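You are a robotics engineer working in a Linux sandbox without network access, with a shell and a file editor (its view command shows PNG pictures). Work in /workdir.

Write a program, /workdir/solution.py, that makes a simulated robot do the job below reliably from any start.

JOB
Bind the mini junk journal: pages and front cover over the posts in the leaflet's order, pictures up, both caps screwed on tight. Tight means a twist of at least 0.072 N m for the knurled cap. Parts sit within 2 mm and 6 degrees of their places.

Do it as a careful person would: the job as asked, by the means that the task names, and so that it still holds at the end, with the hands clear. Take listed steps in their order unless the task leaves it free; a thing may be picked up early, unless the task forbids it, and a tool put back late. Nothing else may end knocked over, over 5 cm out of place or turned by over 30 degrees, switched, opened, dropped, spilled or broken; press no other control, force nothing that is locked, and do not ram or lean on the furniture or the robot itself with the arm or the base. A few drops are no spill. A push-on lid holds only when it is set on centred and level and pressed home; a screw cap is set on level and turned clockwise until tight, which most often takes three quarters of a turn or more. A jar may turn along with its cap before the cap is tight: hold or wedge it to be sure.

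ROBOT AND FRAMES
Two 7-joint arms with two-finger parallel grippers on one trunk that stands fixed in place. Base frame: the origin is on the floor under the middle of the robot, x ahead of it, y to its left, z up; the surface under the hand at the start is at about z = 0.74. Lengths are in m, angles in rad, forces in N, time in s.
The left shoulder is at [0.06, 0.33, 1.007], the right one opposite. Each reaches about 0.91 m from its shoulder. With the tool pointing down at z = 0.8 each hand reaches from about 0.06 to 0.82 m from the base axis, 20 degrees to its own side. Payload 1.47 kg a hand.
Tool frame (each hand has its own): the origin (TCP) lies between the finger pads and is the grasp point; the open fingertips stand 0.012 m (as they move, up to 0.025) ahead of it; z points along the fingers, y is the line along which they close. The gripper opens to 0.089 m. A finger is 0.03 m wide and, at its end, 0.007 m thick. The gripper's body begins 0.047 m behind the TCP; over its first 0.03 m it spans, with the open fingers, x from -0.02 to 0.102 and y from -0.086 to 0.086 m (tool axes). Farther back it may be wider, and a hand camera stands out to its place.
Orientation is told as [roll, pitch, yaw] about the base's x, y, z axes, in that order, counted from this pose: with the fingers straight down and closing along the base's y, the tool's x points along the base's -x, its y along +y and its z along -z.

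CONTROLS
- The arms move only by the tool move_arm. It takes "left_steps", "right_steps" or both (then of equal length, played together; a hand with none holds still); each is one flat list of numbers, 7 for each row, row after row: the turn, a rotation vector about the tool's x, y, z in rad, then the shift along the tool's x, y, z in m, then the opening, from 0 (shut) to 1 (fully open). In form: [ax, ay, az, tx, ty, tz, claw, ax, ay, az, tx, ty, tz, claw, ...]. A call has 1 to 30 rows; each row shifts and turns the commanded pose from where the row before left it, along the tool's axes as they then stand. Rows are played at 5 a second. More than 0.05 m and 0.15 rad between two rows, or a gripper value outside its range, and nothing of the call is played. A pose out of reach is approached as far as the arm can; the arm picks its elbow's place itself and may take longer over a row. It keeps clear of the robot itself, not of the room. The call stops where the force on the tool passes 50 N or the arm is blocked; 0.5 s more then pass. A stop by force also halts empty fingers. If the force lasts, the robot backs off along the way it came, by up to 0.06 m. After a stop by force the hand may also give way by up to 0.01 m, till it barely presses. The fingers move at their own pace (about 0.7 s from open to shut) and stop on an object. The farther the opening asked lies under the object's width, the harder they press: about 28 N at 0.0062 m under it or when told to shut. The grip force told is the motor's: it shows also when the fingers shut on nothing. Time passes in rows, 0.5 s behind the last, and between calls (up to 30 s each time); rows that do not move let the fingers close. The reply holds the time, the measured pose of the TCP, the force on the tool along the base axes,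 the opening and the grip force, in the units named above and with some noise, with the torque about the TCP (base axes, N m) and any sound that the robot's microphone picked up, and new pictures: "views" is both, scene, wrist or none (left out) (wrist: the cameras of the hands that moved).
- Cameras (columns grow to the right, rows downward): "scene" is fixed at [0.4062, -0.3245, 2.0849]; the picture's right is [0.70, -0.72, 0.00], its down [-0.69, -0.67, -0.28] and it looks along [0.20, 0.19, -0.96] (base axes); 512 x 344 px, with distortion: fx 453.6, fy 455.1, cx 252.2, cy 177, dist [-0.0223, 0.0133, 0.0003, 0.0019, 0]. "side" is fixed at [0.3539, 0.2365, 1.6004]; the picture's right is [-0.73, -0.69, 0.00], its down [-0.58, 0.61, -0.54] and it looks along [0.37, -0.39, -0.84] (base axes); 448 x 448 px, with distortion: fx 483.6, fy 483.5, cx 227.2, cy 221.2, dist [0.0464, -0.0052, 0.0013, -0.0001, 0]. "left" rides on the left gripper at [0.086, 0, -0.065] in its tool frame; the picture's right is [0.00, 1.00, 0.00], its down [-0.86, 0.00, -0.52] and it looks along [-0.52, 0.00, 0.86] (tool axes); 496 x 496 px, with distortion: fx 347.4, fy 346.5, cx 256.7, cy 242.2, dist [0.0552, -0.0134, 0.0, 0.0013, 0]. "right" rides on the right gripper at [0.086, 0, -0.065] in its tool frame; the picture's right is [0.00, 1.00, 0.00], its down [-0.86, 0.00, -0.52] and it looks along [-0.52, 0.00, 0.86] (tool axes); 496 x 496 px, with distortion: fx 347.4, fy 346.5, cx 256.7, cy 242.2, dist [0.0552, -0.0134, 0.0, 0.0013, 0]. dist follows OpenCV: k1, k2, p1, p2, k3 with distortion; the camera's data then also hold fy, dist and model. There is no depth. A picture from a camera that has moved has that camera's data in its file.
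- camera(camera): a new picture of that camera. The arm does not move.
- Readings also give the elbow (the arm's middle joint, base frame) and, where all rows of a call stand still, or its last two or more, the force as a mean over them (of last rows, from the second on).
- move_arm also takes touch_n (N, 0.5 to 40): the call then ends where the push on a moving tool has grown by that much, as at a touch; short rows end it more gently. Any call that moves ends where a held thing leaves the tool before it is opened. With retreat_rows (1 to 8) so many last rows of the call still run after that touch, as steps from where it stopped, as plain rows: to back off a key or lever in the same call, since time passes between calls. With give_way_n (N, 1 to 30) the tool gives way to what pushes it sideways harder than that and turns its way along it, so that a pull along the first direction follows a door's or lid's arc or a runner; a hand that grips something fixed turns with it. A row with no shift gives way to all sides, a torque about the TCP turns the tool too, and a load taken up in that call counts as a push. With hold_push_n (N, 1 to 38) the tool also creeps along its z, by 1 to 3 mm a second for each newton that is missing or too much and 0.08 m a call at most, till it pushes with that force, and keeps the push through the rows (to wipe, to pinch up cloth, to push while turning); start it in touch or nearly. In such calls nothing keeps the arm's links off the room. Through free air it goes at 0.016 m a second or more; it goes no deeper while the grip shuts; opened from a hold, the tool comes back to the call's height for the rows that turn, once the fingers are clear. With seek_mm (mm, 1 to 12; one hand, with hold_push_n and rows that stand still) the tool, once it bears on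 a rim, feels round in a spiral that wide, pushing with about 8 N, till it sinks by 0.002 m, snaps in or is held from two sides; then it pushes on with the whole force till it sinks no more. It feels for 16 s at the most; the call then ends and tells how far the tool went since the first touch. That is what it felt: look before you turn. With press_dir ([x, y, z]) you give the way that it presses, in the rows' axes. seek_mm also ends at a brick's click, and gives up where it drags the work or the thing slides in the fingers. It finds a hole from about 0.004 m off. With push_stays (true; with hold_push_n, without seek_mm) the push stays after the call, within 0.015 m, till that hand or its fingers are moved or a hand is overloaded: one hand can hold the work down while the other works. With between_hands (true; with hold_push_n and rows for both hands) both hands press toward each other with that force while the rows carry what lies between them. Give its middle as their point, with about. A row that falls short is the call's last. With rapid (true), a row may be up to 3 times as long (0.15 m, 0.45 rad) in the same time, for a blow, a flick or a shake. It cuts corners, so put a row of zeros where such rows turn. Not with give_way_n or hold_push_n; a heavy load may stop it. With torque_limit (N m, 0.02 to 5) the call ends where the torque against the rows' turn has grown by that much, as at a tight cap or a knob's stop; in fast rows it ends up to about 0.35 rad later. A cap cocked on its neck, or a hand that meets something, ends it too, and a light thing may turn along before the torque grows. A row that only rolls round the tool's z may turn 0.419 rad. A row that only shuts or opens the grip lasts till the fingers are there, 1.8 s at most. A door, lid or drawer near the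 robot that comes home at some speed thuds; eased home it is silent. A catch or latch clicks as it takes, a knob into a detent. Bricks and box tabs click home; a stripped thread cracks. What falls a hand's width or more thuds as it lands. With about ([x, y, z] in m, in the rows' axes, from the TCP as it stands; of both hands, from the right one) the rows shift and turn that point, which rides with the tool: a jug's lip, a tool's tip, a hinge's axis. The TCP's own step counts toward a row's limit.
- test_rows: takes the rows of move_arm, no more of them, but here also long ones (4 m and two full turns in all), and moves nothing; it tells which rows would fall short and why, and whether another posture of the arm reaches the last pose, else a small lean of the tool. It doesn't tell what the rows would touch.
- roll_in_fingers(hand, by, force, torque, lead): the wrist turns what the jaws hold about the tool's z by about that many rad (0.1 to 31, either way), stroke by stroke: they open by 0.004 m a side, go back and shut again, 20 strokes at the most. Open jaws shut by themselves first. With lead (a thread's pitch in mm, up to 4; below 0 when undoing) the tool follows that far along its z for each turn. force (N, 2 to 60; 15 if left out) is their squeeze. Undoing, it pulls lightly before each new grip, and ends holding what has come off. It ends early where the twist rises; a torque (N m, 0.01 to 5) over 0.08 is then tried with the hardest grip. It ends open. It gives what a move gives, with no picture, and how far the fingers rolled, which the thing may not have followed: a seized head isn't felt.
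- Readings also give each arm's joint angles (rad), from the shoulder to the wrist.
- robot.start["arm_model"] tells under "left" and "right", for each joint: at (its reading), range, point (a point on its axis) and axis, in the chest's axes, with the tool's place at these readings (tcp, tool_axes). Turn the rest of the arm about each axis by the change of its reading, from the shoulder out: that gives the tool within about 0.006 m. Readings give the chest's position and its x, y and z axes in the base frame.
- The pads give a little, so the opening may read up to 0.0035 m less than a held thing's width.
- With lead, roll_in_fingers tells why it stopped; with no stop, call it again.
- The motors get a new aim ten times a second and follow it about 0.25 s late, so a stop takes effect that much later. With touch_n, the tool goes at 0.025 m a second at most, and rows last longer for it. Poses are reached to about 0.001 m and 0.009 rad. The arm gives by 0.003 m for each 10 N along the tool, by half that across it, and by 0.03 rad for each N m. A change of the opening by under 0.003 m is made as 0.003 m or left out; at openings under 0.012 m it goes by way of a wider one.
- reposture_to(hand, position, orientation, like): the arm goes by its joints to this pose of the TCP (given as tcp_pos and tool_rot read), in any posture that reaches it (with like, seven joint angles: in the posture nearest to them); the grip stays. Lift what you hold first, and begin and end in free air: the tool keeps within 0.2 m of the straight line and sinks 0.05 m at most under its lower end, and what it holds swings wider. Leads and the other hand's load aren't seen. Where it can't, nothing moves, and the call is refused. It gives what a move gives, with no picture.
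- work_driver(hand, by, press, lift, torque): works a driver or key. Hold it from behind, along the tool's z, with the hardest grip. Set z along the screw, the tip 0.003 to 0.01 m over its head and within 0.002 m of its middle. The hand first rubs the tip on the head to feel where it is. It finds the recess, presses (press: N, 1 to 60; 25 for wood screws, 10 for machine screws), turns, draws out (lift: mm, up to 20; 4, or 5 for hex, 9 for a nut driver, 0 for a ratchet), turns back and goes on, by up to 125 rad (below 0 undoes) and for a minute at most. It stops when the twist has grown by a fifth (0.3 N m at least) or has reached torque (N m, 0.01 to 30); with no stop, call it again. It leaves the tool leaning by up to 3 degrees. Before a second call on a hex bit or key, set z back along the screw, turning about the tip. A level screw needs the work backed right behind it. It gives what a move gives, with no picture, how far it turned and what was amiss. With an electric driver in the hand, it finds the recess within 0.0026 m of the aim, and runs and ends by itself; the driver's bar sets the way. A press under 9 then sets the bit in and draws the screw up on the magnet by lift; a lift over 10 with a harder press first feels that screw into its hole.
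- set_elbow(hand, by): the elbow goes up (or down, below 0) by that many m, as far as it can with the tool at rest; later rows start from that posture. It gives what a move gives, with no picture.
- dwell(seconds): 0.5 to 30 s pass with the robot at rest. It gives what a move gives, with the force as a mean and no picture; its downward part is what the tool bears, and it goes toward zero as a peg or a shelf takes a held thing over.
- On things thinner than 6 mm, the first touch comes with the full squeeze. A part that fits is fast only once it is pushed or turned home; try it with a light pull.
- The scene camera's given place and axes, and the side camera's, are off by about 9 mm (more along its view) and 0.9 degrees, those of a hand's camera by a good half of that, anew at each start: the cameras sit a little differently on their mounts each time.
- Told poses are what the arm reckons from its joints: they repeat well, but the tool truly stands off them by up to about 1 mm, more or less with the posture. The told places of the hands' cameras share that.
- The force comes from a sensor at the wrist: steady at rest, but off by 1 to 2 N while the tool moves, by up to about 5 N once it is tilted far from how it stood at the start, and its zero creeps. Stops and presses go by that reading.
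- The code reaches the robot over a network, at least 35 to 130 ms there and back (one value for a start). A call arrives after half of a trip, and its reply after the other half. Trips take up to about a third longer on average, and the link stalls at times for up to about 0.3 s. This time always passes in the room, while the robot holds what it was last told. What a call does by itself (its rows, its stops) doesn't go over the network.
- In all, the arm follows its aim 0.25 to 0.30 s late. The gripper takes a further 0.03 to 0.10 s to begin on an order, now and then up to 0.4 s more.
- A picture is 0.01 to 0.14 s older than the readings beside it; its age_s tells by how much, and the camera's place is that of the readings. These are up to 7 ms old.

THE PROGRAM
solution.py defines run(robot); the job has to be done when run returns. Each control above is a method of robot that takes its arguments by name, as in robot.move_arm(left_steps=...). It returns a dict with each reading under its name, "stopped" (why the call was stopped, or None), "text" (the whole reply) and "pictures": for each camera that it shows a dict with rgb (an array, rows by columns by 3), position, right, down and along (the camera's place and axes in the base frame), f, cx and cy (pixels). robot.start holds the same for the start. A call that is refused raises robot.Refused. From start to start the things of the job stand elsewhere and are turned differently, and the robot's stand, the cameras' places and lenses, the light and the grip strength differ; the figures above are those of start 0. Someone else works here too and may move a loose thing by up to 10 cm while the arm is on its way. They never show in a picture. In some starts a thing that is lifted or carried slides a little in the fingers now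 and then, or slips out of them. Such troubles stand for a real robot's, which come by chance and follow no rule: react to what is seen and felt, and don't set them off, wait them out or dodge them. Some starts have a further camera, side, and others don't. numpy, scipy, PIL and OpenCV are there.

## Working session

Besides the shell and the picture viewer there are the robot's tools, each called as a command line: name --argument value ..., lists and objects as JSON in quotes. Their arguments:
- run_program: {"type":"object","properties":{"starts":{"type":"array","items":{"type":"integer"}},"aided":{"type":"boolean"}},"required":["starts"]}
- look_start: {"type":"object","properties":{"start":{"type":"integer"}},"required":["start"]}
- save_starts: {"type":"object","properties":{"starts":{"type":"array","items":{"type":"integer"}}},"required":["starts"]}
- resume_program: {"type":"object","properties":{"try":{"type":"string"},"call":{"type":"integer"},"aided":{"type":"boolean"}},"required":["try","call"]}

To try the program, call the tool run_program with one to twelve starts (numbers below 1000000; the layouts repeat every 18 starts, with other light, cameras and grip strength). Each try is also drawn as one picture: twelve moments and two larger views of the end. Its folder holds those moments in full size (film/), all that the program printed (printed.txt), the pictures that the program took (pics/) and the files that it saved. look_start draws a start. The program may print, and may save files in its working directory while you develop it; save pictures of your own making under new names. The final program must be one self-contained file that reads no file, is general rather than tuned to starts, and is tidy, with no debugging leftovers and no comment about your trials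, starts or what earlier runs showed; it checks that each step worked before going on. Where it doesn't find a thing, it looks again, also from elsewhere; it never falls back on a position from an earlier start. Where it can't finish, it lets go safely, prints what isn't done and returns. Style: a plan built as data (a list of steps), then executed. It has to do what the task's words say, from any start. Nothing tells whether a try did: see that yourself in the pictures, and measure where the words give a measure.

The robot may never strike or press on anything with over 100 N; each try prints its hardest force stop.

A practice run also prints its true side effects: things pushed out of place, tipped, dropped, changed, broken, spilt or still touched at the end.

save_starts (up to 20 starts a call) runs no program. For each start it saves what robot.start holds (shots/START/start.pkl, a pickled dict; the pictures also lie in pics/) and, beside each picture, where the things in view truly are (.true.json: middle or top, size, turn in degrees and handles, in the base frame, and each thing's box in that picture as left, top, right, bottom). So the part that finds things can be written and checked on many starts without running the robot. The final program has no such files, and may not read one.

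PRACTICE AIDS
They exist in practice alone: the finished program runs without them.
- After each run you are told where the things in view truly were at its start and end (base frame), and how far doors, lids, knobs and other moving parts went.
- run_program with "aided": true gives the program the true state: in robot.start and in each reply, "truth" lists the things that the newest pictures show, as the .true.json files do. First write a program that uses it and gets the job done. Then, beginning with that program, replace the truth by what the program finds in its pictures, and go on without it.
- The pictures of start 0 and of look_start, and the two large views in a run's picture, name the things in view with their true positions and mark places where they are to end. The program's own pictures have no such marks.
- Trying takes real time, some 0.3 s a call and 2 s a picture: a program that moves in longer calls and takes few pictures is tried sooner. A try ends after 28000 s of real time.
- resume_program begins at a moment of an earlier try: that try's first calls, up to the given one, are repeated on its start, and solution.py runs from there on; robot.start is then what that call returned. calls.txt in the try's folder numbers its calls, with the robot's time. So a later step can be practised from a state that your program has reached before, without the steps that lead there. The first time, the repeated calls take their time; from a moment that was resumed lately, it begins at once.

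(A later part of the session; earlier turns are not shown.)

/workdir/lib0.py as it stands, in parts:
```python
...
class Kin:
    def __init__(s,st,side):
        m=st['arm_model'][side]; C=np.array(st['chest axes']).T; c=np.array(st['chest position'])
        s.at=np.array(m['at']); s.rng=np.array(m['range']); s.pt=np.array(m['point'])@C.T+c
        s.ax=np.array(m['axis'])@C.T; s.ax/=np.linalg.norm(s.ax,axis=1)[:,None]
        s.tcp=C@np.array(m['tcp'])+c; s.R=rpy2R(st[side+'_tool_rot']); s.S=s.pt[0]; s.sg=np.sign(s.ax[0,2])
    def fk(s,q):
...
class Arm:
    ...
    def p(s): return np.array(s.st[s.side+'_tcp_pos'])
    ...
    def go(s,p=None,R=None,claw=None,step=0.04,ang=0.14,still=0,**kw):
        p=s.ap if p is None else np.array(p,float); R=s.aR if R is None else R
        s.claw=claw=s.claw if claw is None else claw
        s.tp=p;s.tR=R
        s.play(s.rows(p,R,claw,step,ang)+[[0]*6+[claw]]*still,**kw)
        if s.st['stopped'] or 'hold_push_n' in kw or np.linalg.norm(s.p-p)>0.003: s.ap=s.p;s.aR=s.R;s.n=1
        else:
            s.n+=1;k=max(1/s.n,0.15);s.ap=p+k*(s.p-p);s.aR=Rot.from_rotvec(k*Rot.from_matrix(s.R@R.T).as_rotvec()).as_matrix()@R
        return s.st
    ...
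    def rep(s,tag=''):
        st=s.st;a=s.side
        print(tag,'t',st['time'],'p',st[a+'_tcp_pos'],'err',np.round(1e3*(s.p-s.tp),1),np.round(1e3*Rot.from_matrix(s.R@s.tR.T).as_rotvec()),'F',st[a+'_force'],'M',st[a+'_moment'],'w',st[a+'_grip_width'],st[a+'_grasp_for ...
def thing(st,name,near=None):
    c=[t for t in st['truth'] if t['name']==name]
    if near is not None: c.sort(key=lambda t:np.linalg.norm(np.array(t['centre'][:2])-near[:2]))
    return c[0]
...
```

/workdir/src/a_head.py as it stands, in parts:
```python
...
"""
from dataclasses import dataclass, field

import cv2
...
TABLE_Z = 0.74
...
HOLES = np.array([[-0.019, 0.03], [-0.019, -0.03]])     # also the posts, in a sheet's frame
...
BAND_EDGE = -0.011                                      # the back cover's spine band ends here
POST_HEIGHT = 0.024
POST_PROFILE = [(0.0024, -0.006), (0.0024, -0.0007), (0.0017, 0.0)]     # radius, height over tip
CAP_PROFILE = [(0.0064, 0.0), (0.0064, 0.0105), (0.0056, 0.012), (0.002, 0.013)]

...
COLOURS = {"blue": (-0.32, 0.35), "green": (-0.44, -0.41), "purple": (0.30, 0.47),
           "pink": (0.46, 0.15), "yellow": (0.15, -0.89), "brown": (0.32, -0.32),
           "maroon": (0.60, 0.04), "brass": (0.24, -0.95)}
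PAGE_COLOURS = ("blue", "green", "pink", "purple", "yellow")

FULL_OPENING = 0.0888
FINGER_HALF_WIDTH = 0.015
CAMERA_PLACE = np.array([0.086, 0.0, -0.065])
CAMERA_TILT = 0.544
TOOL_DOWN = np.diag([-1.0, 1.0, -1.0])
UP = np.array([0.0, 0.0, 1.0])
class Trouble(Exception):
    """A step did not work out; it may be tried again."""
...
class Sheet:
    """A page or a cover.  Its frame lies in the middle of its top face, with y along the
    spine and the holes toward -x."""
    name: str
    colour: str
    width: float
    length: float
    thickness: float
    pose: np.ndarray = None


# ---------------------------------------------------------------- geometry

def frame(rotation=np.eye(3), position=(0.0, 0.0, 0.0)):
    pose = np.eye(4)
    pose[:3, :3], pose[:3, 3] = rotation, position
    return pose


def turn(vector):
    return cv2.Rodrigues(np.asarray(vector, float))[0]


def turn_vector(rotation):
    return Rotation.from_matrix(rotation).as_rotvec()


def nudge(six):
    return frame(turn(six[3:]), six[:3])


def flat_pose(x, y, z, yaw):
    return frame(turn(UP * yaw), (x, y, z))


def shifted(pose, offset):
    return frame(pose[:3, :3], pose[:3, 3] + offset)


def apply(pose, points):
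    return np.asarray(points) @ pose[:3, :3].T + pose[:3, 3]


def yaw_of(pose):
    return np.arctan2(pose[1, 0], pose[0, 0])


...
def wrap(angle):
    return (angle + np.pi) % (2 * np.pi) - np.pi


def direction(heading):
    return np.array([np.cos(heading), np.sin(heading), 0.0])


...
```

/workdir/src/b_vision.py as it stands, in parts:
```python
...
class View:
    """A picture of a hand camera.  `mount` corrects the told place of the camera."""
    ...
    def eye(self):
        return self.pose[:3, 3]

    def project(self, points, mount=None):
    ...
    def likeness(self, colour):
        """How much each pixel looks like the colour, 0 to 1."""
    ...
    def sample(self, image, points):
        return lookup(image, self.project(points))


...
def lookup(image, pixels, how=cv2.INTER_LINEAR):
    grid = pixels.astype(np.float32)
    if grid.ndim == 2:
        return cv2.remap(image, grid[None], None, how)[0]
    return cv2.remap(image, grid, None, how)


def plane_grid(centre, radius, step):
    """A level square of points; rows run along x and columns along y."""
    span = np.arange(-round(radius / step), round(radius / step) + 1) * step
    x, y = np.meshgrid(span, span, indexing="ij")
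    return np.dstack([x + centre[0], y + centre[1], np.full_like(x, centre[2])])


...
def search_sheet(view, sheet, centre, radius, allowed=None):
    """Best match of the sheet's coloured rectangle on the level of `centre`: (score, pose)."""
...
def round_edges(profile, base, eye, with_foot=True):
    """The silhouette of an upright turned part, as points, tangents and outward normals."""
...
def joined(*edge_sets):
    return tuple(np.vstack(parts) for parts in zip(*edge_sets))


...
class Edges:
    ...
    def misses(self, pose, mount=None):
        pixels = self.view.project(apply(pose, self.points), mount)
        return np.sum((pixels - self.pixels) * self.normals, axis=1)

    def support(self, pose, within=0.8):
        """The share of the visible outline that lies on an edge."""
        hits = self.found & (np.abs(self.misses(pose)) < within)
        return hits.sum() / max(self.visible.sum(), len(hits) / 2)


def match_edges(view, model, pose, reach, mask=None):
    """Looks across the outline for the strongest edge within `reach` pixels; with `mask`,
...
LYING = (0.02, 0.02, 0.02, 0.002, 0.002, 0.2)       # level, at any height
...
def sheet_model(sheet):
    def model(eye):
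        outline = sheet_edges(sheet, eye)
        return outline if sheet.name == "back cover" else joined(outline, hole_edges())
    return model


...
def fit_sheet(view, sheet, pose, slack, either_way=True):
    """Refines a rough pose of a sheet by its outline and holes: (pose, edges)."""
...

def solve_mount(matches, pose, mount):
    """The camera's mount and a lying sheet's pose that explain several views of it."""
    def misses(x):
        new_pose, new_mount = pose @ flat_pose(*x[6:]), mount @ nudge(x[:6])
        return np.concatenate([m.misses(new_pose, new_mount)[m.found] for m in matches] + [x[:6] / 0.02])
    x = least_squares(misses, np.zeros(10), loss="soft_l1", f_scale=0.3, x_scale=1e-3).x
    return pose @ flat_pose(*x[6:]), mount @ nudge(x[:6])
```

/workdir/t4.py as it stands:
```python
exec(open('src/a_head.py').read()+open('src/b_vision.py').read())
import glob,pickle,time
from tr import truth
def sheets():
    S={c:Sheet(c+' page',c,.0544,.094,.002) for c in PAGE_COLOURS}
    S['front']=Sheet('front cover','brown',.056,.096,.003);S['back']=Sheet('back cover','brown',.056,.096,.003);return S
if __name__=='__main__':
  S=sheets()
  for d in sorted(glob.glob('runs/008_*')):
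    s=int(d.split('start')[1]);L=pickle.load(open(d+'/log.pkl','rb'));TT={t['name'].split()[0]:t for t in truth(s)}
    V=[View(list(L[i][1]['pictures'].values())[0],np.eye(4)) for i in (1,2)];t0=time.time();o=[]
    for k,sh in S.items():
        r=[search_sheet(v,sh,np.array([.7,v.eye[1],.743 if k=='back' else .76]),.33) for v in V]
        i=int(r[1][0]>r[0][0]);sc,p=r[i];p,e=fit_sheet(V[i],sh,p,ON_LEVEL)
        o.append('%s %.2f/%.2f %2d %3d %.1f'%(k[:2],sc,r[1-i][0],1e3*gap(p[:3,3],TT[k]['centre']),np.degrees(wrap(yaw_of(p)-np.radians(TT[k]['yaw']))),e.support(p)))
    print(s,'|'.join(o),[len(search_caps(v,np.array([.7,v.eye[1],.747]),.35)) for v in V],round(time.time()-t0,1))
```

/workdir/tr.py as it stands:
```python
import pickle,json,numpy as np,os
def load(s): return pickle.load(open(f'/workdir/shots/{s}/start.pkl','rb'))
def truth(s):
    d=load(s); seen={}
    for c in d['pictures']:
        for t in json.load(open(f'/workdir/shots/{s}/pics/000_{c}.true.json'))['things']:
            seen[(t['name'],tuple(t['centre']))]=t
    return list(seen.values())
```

View /workdir/v/a.png

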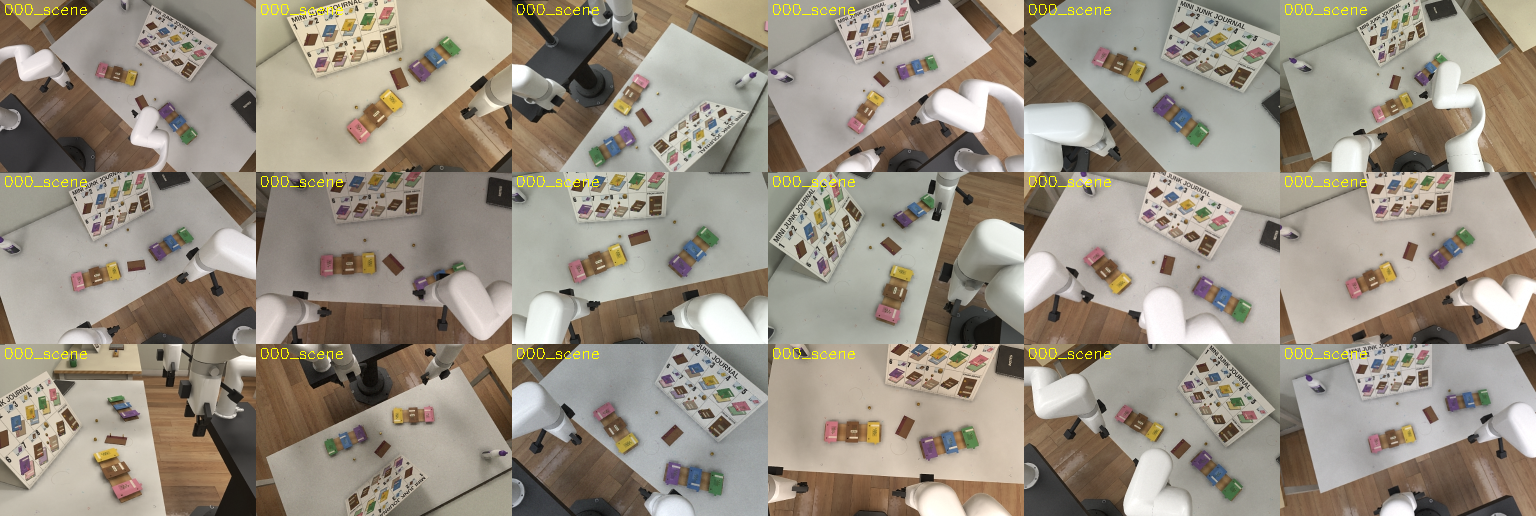

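```bash
cd /workdir && grep -h STOP runs/00[4-7]*/printed.txt | sort | uniq -c; cat runs/006_start0/calls.txt | tail -12 | cut -c1-260; ls runs/005_start0/pics runs/006_start0/pics | grep png | tr '\n' ' '
cat > t6.py <<'E'
exec(open('t4.py').read().split("if __name__")[0])
def calibrate(views,sheet,centre):
    matches=[]
    for view in views:
        score,pose=search_sheet(view,sheet,centre,0.03)
        pose,edges=fit_sheet(view,sheet,pose,LYING); matches.append(edges)
    pose=flat_pose(*pose[:3,3],yaw_of(pose))
    pose,mount=solve_mount(matches,pose,np.eye(4))
    for v in views:v.mount=mount
    matches=[match_edges(v,sheet_model(sheet),pose,2) for v in views]
    pose,mount=solve_mount(matches,pose,mount)
    for v in views:v.mount=mount
    return pose,mount,matches
S=sheets();np.set_printoptions(precision=1,suppress=True,linewidth=150)
for d in sorted(glob.glob('runs/008_*')):
    s=int(d.split('start')[1]);L=pickle.load(open(d+'/log.pkl','rb'));TT={t['name'].split()[0]:t for t in truth(s)}
    for c in('purple','pink'):
        t0=time.time();V=[View(list(r['pictures'].values())[0],np.eye(4)) for t,r in L if t.startswith('cal '+c)]
        ce=np.array(TT[c]['centre'])+[0,0,.001];p,m,M=calibrate(V,S[c],ce)
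        print(s,c[:3],1e3*(p[:3,3]-ce),'mount',1e3*m[:3,3],np.degrees(turn_vector(m[:3,:3])),'sup',np.array([10*e.support(p) for e in M]).round(),'%.2f'%np.median(np.abs(np.concatenate([e.misses(p)[e.found] for e in M]))),round(time.time()-t0,1))
E
python3 t6.py
```

```text
      5    STOP stopped in row 10 (right hand): the force on the tool changed by as much as was asked; the commanded pose now lies on the row's line, as far along as the tool got
      2    STOP stopped in row 11 (right hand): the force on the tool changed by as much as was asked; the commanded pose now lies on the row's line, as far along as the tool got
      1    STOP stopped in row 12 (right hand): the force on the tool changed by as much as was asked; the commanded pose now lies on the row's line, as far along as the tool got
      2    STOP stopped in row 13 (right hand): the force on the tool changed by as much as was asked; the commanded pose now lies on the row's line, as far along as the tool got
      1    STOP stopped in row 16 (right hand): the force on the tool changed by as much as was asked; the commanded pose now lies on the row's line, as far along as the tool got
      1    STOP stopped in row 18 (right hand): the force on the tool changed by as much as
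      1    STOP stopped in row 4 (right hand): the force on the tool changed by as much as 
      1    STOP stopped in row 5 (right hand): the force on the tool changed by as much as 
      9    STOP stopped in row 6 (right hand): the force on the tool changed by as much as 
      4    STOP stopped in row 7 (right hand): the force on the tool changed by as much as 
      1    STOP stopped in row 7 (right hand): the force on the tool changed by as much as was asked; the commanded pose now lies on the row's line, as far along as the tool got
      1    STOP stopped in row 8 (right hand): the force on the tool changed by as much as 
      1    STOP stopped in row 8 (right hand): the force on the tool changed by as much as was asked; the commanded pose now lies on the row's line, as far along as the tool got
      3    STOP stopped in row 9 (right hand): the force on the tool changed by as much as was asked; the commanded pose now lies on the row's line, as far along as the tool got
35 113.0 s roll_in_fingers
36 114.5 s move_arm
37 115.9 s move_arm
38 117.1 s move_arm
39 121.8 s move_arm
40 124.8 s move_arm
41 126.2 s move_arm
42 127.1 s move_arm
43 130.7 s move_arm
44 132.7 s move_arm
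45 134.1 s move_arm
46 135.0 s move_arm
000_left.png 000_right.png 000_scene.png 000_side.png 005_right.png 006_right.png 007_right.png 010_right.png 011_right.png 014_right.png 015_right.png 016_right.png 018_right.png 019_right.png 024_right.png 025_right.png 032_right.png 037_right.png 038_right.png 000_left.png 000_right.png 000_scene.png 000_side.png 030_right.png 031_right.png 032_right.png 035_right.png 036_right.png 039_right.png 042_right.png 045_right.png 047_right.png 050_right.png 051_right.png 052_right.png 057_right.png 1 pur [ 4.7 -0.2  0.3] mount [-0.5 -1.   0.9] [0.2 0.  0.1] sup [9. 9. 9. 6. 9. 9. 8. 9.] 0.30 2.4
1 pin [ 4.2 -0.7  0.2] mount [-1.5 -4.6 -3.7] [-0.1  0.2 -0. ] sup [ 9.  8.  9.  8. 10.  9.  9.  9.] 0.30 2.5
13 pur [3.9 1.4 1.3] mount [ 2.  -5.  -9.4] [-0.5 -0.3  0.2] sup [10.  6.  9.  7.  9.  8.  8.  4.] 0.42 2.1
13 pin [ 3.2 -1.1 -1.3] mount [1.9 0.4 8.6] [ 0.2  0.3 -0.2] sup [10.  9.  7.  7. 10.  9.  9.  9.] 0.29 2.3
14 pur [2.5 2.3 0.7] mount [-0.7  3.6  7.9] [-0.1  0.5 -0.4] sup [9. 9. 4. 6. 6. 9. 9. 4.] 0.46 2.4
14 pin [ 3.1 -1.  -1.1] mount [-0.6  3.2  0.2] [-0.5  0.5  0.4] sup [9. 8. 9. 7. 9. 9. 9. 9.] 0.37 2.4
17 pur [ 3.5 -0.7 -0.4] mount [2.8 5.9 8. ] [ 0.1 -0.3  0.2] sup [9. 9. 5. 7. 9. 9. 8. 6.] 0.31 2.3
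17 pin [ 4.  -0.8 -0.9] mount [ 0.9  4.8 10.1] [-0.2  0.1 -0.1] sup [10.  9.  7.  7.  9.  9.  9.  7.] 0.34 2.5
18 pur [ 3.9 -0.9 -1. ] mount [-3.5 -1.8  5.2] [-0.5 -0.   0.2] sup [9. 8. 7. 8. 9. 8. 5. 9.] 0.33 2.5
18 pin [2.6 2.1 0.3] mount [-3.4 -2.3 -3.3] [-0.2 -0.1  0.7] sup [ 9. 10.  8.  8.  9.  9.  9.  9.] 0.29 2.0
2 pur [ 2.7 -1.2  0.5] mount [-2.6 -2.9 -5.2] [0.2 0.6 0. ] sup [9. 9. 9. 8. 9. 9. 9. 9.] 0.26 2.3
2 pin [ 2.4  0.6 -1.2] mount [-1.4  1.1  4.6] [-0.1  0.2  0.3] sup [ 9.  9.  8.  8.  9.  9.  9. 10.] 0.26 2.4
3 pur [ 3.1 -1.8  2.8] mount [ 4.  -0.5 -9.2] [ 0.1  0.1 -0.1] sup [9. 9. 6. 6. 9. 9. 6. 9.] 0.37 1.9
3 pin [ 2.5  0.4 -1. ] mount [4.3 0.6 1.5] [-0.7 -0.2 -0.3] sup [10.  9.  8.  8.  9.  9.  9.  7.] 0.35 2.3
4 pur [ 3.6 -0.7  0.4] mount [-1.6  6.1  2.3] [-0.3 -0.2 -1. ] sup [9. 8. 7. 8. 9. 9. 9. 9.] 0.29 2.4
4 pin [ 3.5 -0.1 -1.7] mount [2.4 0.6 2. ] [-0.  -0.3 -0.2] sup [10.  8.  6.  8.  9.  8.  9.  9.] 0.32 2.3
5 pur [ 2.9 -0.1 -0.7] mount [ 4.9  0.  -6.1] [ 0.   0.5 -0.2] sup [ 9.  9. 10.  6.  9.  9.  9.  9.] 0.26 1.8
5 pin [ 4.3  0.1 -0.6] mount [ 5.  -1.1  0.2] [-0.6  0.3 -0.3] sup [ 9. 10.  6.  8.  8.  9.  9.  9.] 0.26 2.5
6 pur [4.3 0.7 0.3] mount [ 0.2 -6.7  3.1] [-0.3  0.4 -0.1] sup [10.  7.  9.  5.  8.  9.  7.  9.] 0.38 2.4
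6 pin [ 3.7 -0.9 -0.7] mount [5.5 0.8 2.2] [-0.8  0.8 -0.5] sup [10.  9.  9.  7. 10.  9.  8.  9.] 0.24 1.9
7 pur [3.2 0.9 0.9] mount [ 3.2  0.9 -4.6] [ 0.2  0.2 -0.3] sup [ 9.  9.  3.  5.  9. 10.  9.  7.] 0.34 2.6
7 pin [ 3.9  0.7 -0.8] mount [-2.8  1.6 -3.1] [-0.   0.3  0.2] sup [10.  9.  9.  8.  9.  9.  9.  9.] 0.25 2.3
8 pur [3.5 1.9 0.4] mount [  3.1   4.4 -11.8] [-0.5  0.   0. ] sup [10.  9.  8.  7.  9.  9.  9.  8.] 0.25 2.3
8 pin [ 2.5  0.7 -2.4] mount [-7.8 -1.5 -1.7] [-0.2  0.2  0.3] sup [10.  8.  8.  9. 10.  9.  9.  8.] 0.27 1.9
```

```bash
cd /workdir && python3 - <<'E'
import re
p='src/b_vision.py';s=open(p).read()
old=s[s.index("def solve_mount"):]
new='''def post_tips(journal):
    """The tips of the posts, for the pose of the back cover."""
    return apply(journal, POST_TIPS)


def posts_model(posts):
    return lambda eye: joined(*(round_edges(POST_PROFILE, POST_TIPS[post], eye, False) for post in posts))


def cap_model(eye):
    return round_edges(CAP_PROFILE, np.zeros(3), eye)


def slide_onto_edges(view, model, pose, span):
    """Shifts a small model sideways, by up to `span`, to where it lies on the most edges."""
    edges = match_edges(view, model, pose, 1)
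    points, normals = apply(pose, edges.points), edges.normals
    offsets = plane_grid((0, 0, 0), span, 0.0002).reshape(-1, 3)
    pixels = view.project(points[None] + offsets[:, None])
    logs = np.log(view.rgb + 20)
    contrast = np.linalg.norm(lookup(logs, pixels + normals) - lookup(logs, pixels - normals), axis=2)
    return shifted(pose, offsets[np.argmax(np.sqrt(contrast).mean(axis=1))])


def solve_mount(matches, pose, mount):
    """The camera's mount, and the pose of a sheet on a known level, that explain all views."""
    def unpack(x):
        return pose @ flat_pose(x[6], x[7], 0, x[8]), mount @ nudge(x[:6])

    def misses(x):
        return np.concatenate([m.misses(*unpack(x))[m.found] for m in matches] + [x[:6] / 0.02])
    return unpack(least_squares(misses, np.zeros(9), loss="soft_l1", f_scale=0.3, x_scale=1e-3).x)


# ---------------------------------------------------------------- the leaflet and the table

def colour_spots(view, colour):
    """Patches of full colour in a picture, as (ray, solid angle)."""
    full = view.saturation > 0.7 * np.hypot(*COLOURS[colour])
    mask = ((view.likeness(colour) * view.clear > 0.5) & full).astype(np.uint8)
    mask = cv2.morphologyEx(mask, cv2.MORPH_CLOSE, np.ones((3, 3)))
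    _, _, stats, middles = cv2.connectedComponentsWithStats(mask)
    spots = []
    for area, middle in zip(stats[1:, cv2.CC_STAT_AREA], middles[1:]):
        if area > 60:
            ray = view.ray(middle)
            spots.append((ray, area * (ray @ view.pose[:3, 2]) ** 3 / view.focal.prod()))
    return spots


def printed_pages(first, second, colour):
    """Where both views see a patch of the colour that stands above the table: (area, place)."""
    for (ray_a, size_a), (ray_b, size_b) in product(colour_spots(first, colour), colour_spots(second, colour)):
        a, b = np.linalg.lstsq(np.c_[ray_a, -ray_b], second.eye - first.eye, rcond=None)[0]
        on_a, on_b = first.eye + a * ray_a, second.eye + b * ray_b
        small, large = sorted((size_a * a * a, size_b * b * b))
        if (np.linalg.norm(on_a - on_b) < 0.008 and 0.25 < a < 0.9 and on_a[2] > TABLE_Z + 0.04
                and max(0.0005, large / 2) < small < 0.004):
            yield small, (on_a + on_b) / 2


@dataclass
class Leaflet:
    order: list
    middle: np.ndarray
    normal: np.ndarray

    def room(self, points):
        """How far the points are in front of the leaflet."""
        offset = points - self.middle
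        return np.where(np.linalg.norm(offset[..., :2], axis=-1) < 0.3, offset @ self.normal, 1.0)


def read_leaflet(first, second):
    """Each cell of the leaflet shows the page to add large and in full colour."""
    places = {}
    for colour in PAGE_COLOURS:
        prints = list(printed_pages(first, second, colour))
        if not prints:
            return None
        places[colour] = max(prints, key=lambda found: found[0])[1]
    points = np.array(list(places.values()))
    middle = points.mean(axis=0)
    normal = np.linalg.svd(points - middle)[2][2]
    normal *= np.sign(normal @ (first.eye - middle))
    if np.abs((points - middle) @ normal).max() > 0.008 or np.linalg.norm(points - middle, axis=1).max() > 0.25:
        return None
    top, rightward = points[:, 2].max(), np.cross(UP, normal)
    order = sorted(places, key=lambda colour: (places[colour][2] < top - 0.04, places[colour] @ rightward))
    return Leaflet(order, middle, normal)


class Table:
    """A map of the table top, made from pictures that look down on it."""
    STEP = 0.003

    def __init__(self, views, leaflet=None):
        self.grid = plane_grid((0.7, -0.1, TABLE_Z + 0.008), 0.6, self.STEP)
        bare = np.any([view.sample(view.likeness("table") * view.clear, self.grid) > 0.5 for view in views], axis=0)
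        _, labels, stats, _ = cv2.connectedComponentsWithStats(
            cv2.morphologyEx(bare.astype(np.uint8), cv2.MORPH_OPEN, np.ones((5, 5))))
        if len(stats) < 2:
            raise Trouble("the table is not in sight")
        largest = labels == 1 + np.argmax(stats[1:, cv2.CC_STAT_AREA])
        top = cv2.fillConvexPoly(np.zeros(bare.shape, np.uint8), cv2.convexHull(cv2.findNonZero(largest.astype(np.uint8))), 1)
        self.inland = self._distances(top)
        self.top = (top > 0) & (leaflet is None or leaflet.room(self.grid) > 0)
        specks = cv2.morphologyEx((~bare).astype(np.uint8), cv2.MORPH_OPEN, np.ones((3, 3)))
        self.free = self.top & (specks == 0)
        self.distance = self._distances(self.free)

    def _distances(self, mask):
        return cv2.distanceTransform(mask.astype(np.uint8), cv2.DIST_L2, 5) * self.STEP

    def _cells(self, points):
        cells = np.rint((points[..., :2] - self.grid[0, 0, :2]) / self.STEP).astype(int)
        return tuple(np.moveaxis(np.clip(cells, 0, len(self.grid) - 1), -1, 0))

    def covers(self, points):
        return self.top[self._cells(points)]

    def room(self, points):
        """The distance to the nearest fixed thing."""
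        return self.distance[self._cells(points)]

    def from_edge(self, points):
        return self.inland[self._cells(points)]

    def forget(self, distance_to_thing):
        """Takes a loose thing off the map."""
        self.free |= self.top & (distance_to_thing(self.grid) < 0.007)
        self.distance = self._distances(self.free)
'''
s=s.replace(old,new);open(p,'w').write(s)
p='src/a_head.py';s=open(p).read()
s=s.replace("from dataclasses import dataclass, field","from dataclasses import dataclass\nfrom itertools import combinations, product")
s=s.replace("POST_HEIGHT = 0.024\n","POST_TIPS = np.c_[HOLES, [0.021, 0.021]]                # in the back cover's frame\n")
s=s.replace('''    pose: np.ndarray = None

''','''    pose: np.ndarray = None

    def distance(self, points):
        """How far the points are from the sheet, seen from above."""
        local = np.abs(apply(np.linalg.inv(self.pose), points))
        return np.maximum(local[..., 0] - self.width / 2, local[..., 1] - self.length / 2)

''',1)
open(p,'w').write(s)
E
cat > src/c_arm.py <<'E'

# ---------------------------------------------------------------- the arms

def tool_rotation(heading, lean):
    """The camera is on the side of `heading`, and the fingers lean that way."""
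    return turn(UP * (heading + np.pi)) @ turn((0, lean, 0)) @ TOOL_DOWN


def fingertip(opening):
    """How far the fingertips stand ahead of the TCP."""
    return np.sqrt(0.055 ** 2 - ((opening - 0.019) / 2) ** 2) - 0.0302


def grip_pose(point, heading, lean, width):
    """The tool's pose for a grip over `point`, with the fingers reaching down to its height."""
    rotation = tool_rotation(heading, lean)
    heel = rotation @ (-FINGER_HALF_WIDTH, 0, fingertip(width))
    lead = min(FINGER_HALF_WIDTH, 0.0025 / max(np.tan(lean), 0.01))
    return frame(rotation, point - heel - lead * direction(heading))


def camera_pose(point, heading, lean, distance):
    """The tool's pose from which its camera looks straight at `point`."""
    rotation = tool_rotation(heading, lean)
    along = np.array([-np.sin(CAMERA_TILT), 0, np.cos(CAMERA_TILT)])
    return frame(rotation, point - rotation @ (CAMERA_PLACE + distance * along))


def backed(pose, distance=0.07):
    return shifted(pose, -distance * pose[:3, 2])


def raised_to(pose, height):
    return shifted(pose, UP * max(height - pose[2, 3], 0.0))


def finger_points(pose, opening):
    """Points on the fingers' surface, near their ends."""
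    return apply(pose, [(x, side * (opening / 2 + share * (0.007 + 0.3 * back)), fingertip(opening) - back)
                        for x in (-FINGER_HALF_WIDTH, 0, FINGER_HALF_WIDTH) for side in (-1, 1)
                        for share in (0, 1) for back in (0, 0.01, 0.02, 0.035)])


class Arm:
    """An arm with its gripper and camera.  `aim` is the pose that was last commanded."""

    def __init__(self, robot, side):
        self.robot, self.side, self.reading = robot, side, robot.start
        model = robot.start["arm_model"][side]
        chest = frame(np.array(robot.start["chest axes"]).T, robot.start["chest position"])
        self.rest_angles, self.limits = np.array(model["at"]), np.array(model["range"])
        self.pivots, self.axes = apply(chest, model["point"]), np.array(model["axis"]) @ chest[:3, :3].T
        self.rest_pose = frame(self.pose[:3, :3], apply(chest, model["tcp"]))
        self.shoulder = self.pivots[0]
        self.aim, self.trust = self.pose, 1
        self.opening = FULL_OPENING
        self.mount = np.eye(4)
        self.parked = False

    def read(self, name):
        return np.array(self.reading[f"{self.side}_{name}"])

    @property
    def pose(self):
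        return frame(Rotation.from_euler("xyz", self.read("tool_rot")).as_matrix() @ TOOL_DOWN, self.read("tcp_pos"))

    @property
    def width(self):
        return float(self.read("grip_width"))

    def bearing(self, point):
        return np.arctan2(point[1] - self.shoulder[1], point[0] - self.shoulder[0])

    def stretch(self, pose):
        """The distance from the shoulder to the wrist that the pose asks for."""
        offset = pose[:3, 3] - 0.247 * pose[:3, 2] - self.shoulder
        along = offset @ pose[:3, 2]
        return np.hypot(np.linalg.norm(offset - along * pose[:3, 2]) - 0.076, along)

    def forward(self, angles):
        """The tool's pose and its Jacobian at these joint angles."""
        link, axes, pivots = np.eye(4), [], []
        for axis, pivot, change in zip(self.axes, self.pivots, angles - self.rest_angles):
            axes.append(link[:3, :3] @ axis)
            pivots.append(apply(link, pivot))
            rotation = turn(axis * change)
            link = link @ frame(rotation, pivot - rotation @ pivot)
        pose = link @ self.rest_pose
        return pose, np.vstack([np.cross(axes, pose[:3, 3] - pivots).T, 0.3 * np.transpose(axes)])

    def posture(self, pose):
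        """Joint angles for the pose, with the elbow up and the wrist not wound."""
        bearing, sense = self.bearing(pose[:3, 3]), np.sign(self.axes[0, 2])
        heading = np.arctan2(-pose[0, 1], pose[1, 1])
        angles = np.array([sense * bearing, 0.3, 0, 1.5, 0, 1.2, sense * wrap(bearing - heading + np.pi)])
        for iteration in range(100):
            reached, jacobian = self.forward(angles)
            error = np.r_[pose[:3, 3] - reached[:3, 3], 0.3 * turn_vector(pose[:3, :3] @ reached[:3, :3].T)]
            inverse = jacobian.T @ np.linalg.inv(jacobian @ jacobian.T + 1e-4 * np.eye(6))
            wish = -0.3 * angles * np.array([0, 0, 1, 0, 0, 0, 0]) * (iteration < 60)
            change = inverse @ error + wish - inverse @ jacobian @ wish
            angles += change * min(1.0, 0.3 / max(np.abs(change).max(), 1e-9))
            angles = np.clip(angles, self.limits[:, 0] + 0.03, self.limits[:, 1] - 0.03)
        return angles

    def move(self, pose, opening=None, stride=0.04, twist=0.14, rest=0, **options):
        """Moves in a straight line.  Tells whether the tool got there."""
        self.parked = False
        self.opening = self.opening if opening is None else opening
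        claw = min(self.opening / FULL_OPENING, 1.0)
        change = np.linalg.inv(self.aim) @ pose
        spin, shift = turn_vector(change[:3, :3]), change[:3, 3]
        count = int(max(np.linalg.norm(shift) / stride, np.linalg.norm(spin) / twist)) + 1
        rows = [[*spin / count, *turn(-spin * k / count) @ shift / count, claw] for k in range(count)]
        rows += [[0, 0, 0, 0, 0, 0, claw]] * rest
        for first in range(0, len(rows), 30):
            steps = [float(value) for row in rows[first:first + 30] for value in row]
            self.reading = self.robot.move_arm(**{f"{self.side}_steps": steps}, **options)
            if self.reading["stopped"]:
                break
        miss = np.linalg.inv(pose) @ self.pose
        six = np.r_[miss[:3, 3], turn_vector(miss[:3, :3])]
        arrived = not self.reading["stopped"] and np.linalg.norm(six[:3]) < 0.003 and np.linalg.norm(six[3:]) < 0.03
        if arrived and "hold_push_n" not in options:
            self.trust += 1
            self.aim = pose @ nudge(six * max(1 / self.trust, 0.15))
        else:
            self.aim, self.trust = self.pose, 1
        return arrived

    def go(self, pose, opening=None, **options):
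        if not self.move(pose, opening, **options):
            raise Trouble(self.reading["stopped"] or f"the {self.side} arm fell short of a pose")

    def set_opening(self, opening):
        self.go(self.aim, opening, rest=2)

    def rise(self, height):
        if self.aim[2, 3] < height - 0.002:
            self.go(raised_to(self.aim, height))

    def travel(self, pose):
        """Goes to the pose through the free air above the table, into an easy posture."""
        self.rise(TRAVEL_Z)
        self.parked = False
        above = raised_to(pose, TRAVEL_Z)
        orientation = Rotation.from_matrix(above[:3, :3] @ TOOL_DOWN).as_euler("xyz")
        try:
            self.reading = self.robot.reposture_to(hand=self.side, position=above[:3, 3].tolist(),
                                                   orientation=orientation.tolist(), like=self.posture(above).tolist())
        except self.robot.Refused as refusal:
            note("reposture refused", refusal)  # dev
            self.go(above)
        else:
            if self.reading["stopped"] or np.linalg.norm(self.pose[:3, 3] - above[:3, 3]) > 0.004:
                self.aim, self.trust = self.pose, 1
                raise Trouble(self.reading["stopped"] or f"the {self.side} arm fell short of a pose")
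            self.aim, self.trust = above, 5
        if above[2, 3] > pose[2, 3]:
            self.go(pose)

    def carry(self, pose):
        """Goes straight to the pose, or by way of a new posture where the joints run out."""
        if not self.move(pose, stride=0.025, twist=0.1):
            if self.reading["stopped"]:
                raise Trouble(self.reading["stopped"])
            note("carry short")  # dev
            self.travel(pose)

    def look(self, pose=None, opening=None):
        self.go(self.aim if pose is None else pose, opening, rest=3, views="wrist")
        return View(self.reading["pictures"][self.side], self.mount)

    def park(self):
        if not self.parked:
            self.travel(frame(tool_rotation(0, 0.2), (0.4, 1.3 * self.shoulder[1], 1.0)))
            self.parked = True
E
python3 - <<'E'
p='/workdir/src/a_head.py';s=open(p).read()
s=s.replace("FULL_OPENING = 0.0888\n","FULL_OPENING = 0.0888\nFULL_STRETCH = 0.646\nTRAVEL_Z = TABLE_Z + 0.11\n")
s=s.replace("TOOL_DOWN =","HAND_CORNERS = np.array([(0.115, 0.05, -0.05), (0.115, -0.05, -0.05), (0.115, 0.05, -0.1), (0.115, -0.05, -0.1),\n                         (0.02, 0.086, -0.047), (0.02, -0.086, -0.047), (0.015, 0.0, 0.02)])\nTOOL_DOWN =")
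s=s.replace("CAP_PROFILE =","POST_WIDTH = 0.0048\nCAP_WIDTH = 0.0128\nCAP_PROFILE =")
open(p,'w').write(s)
E
```

```text
(no output)
```

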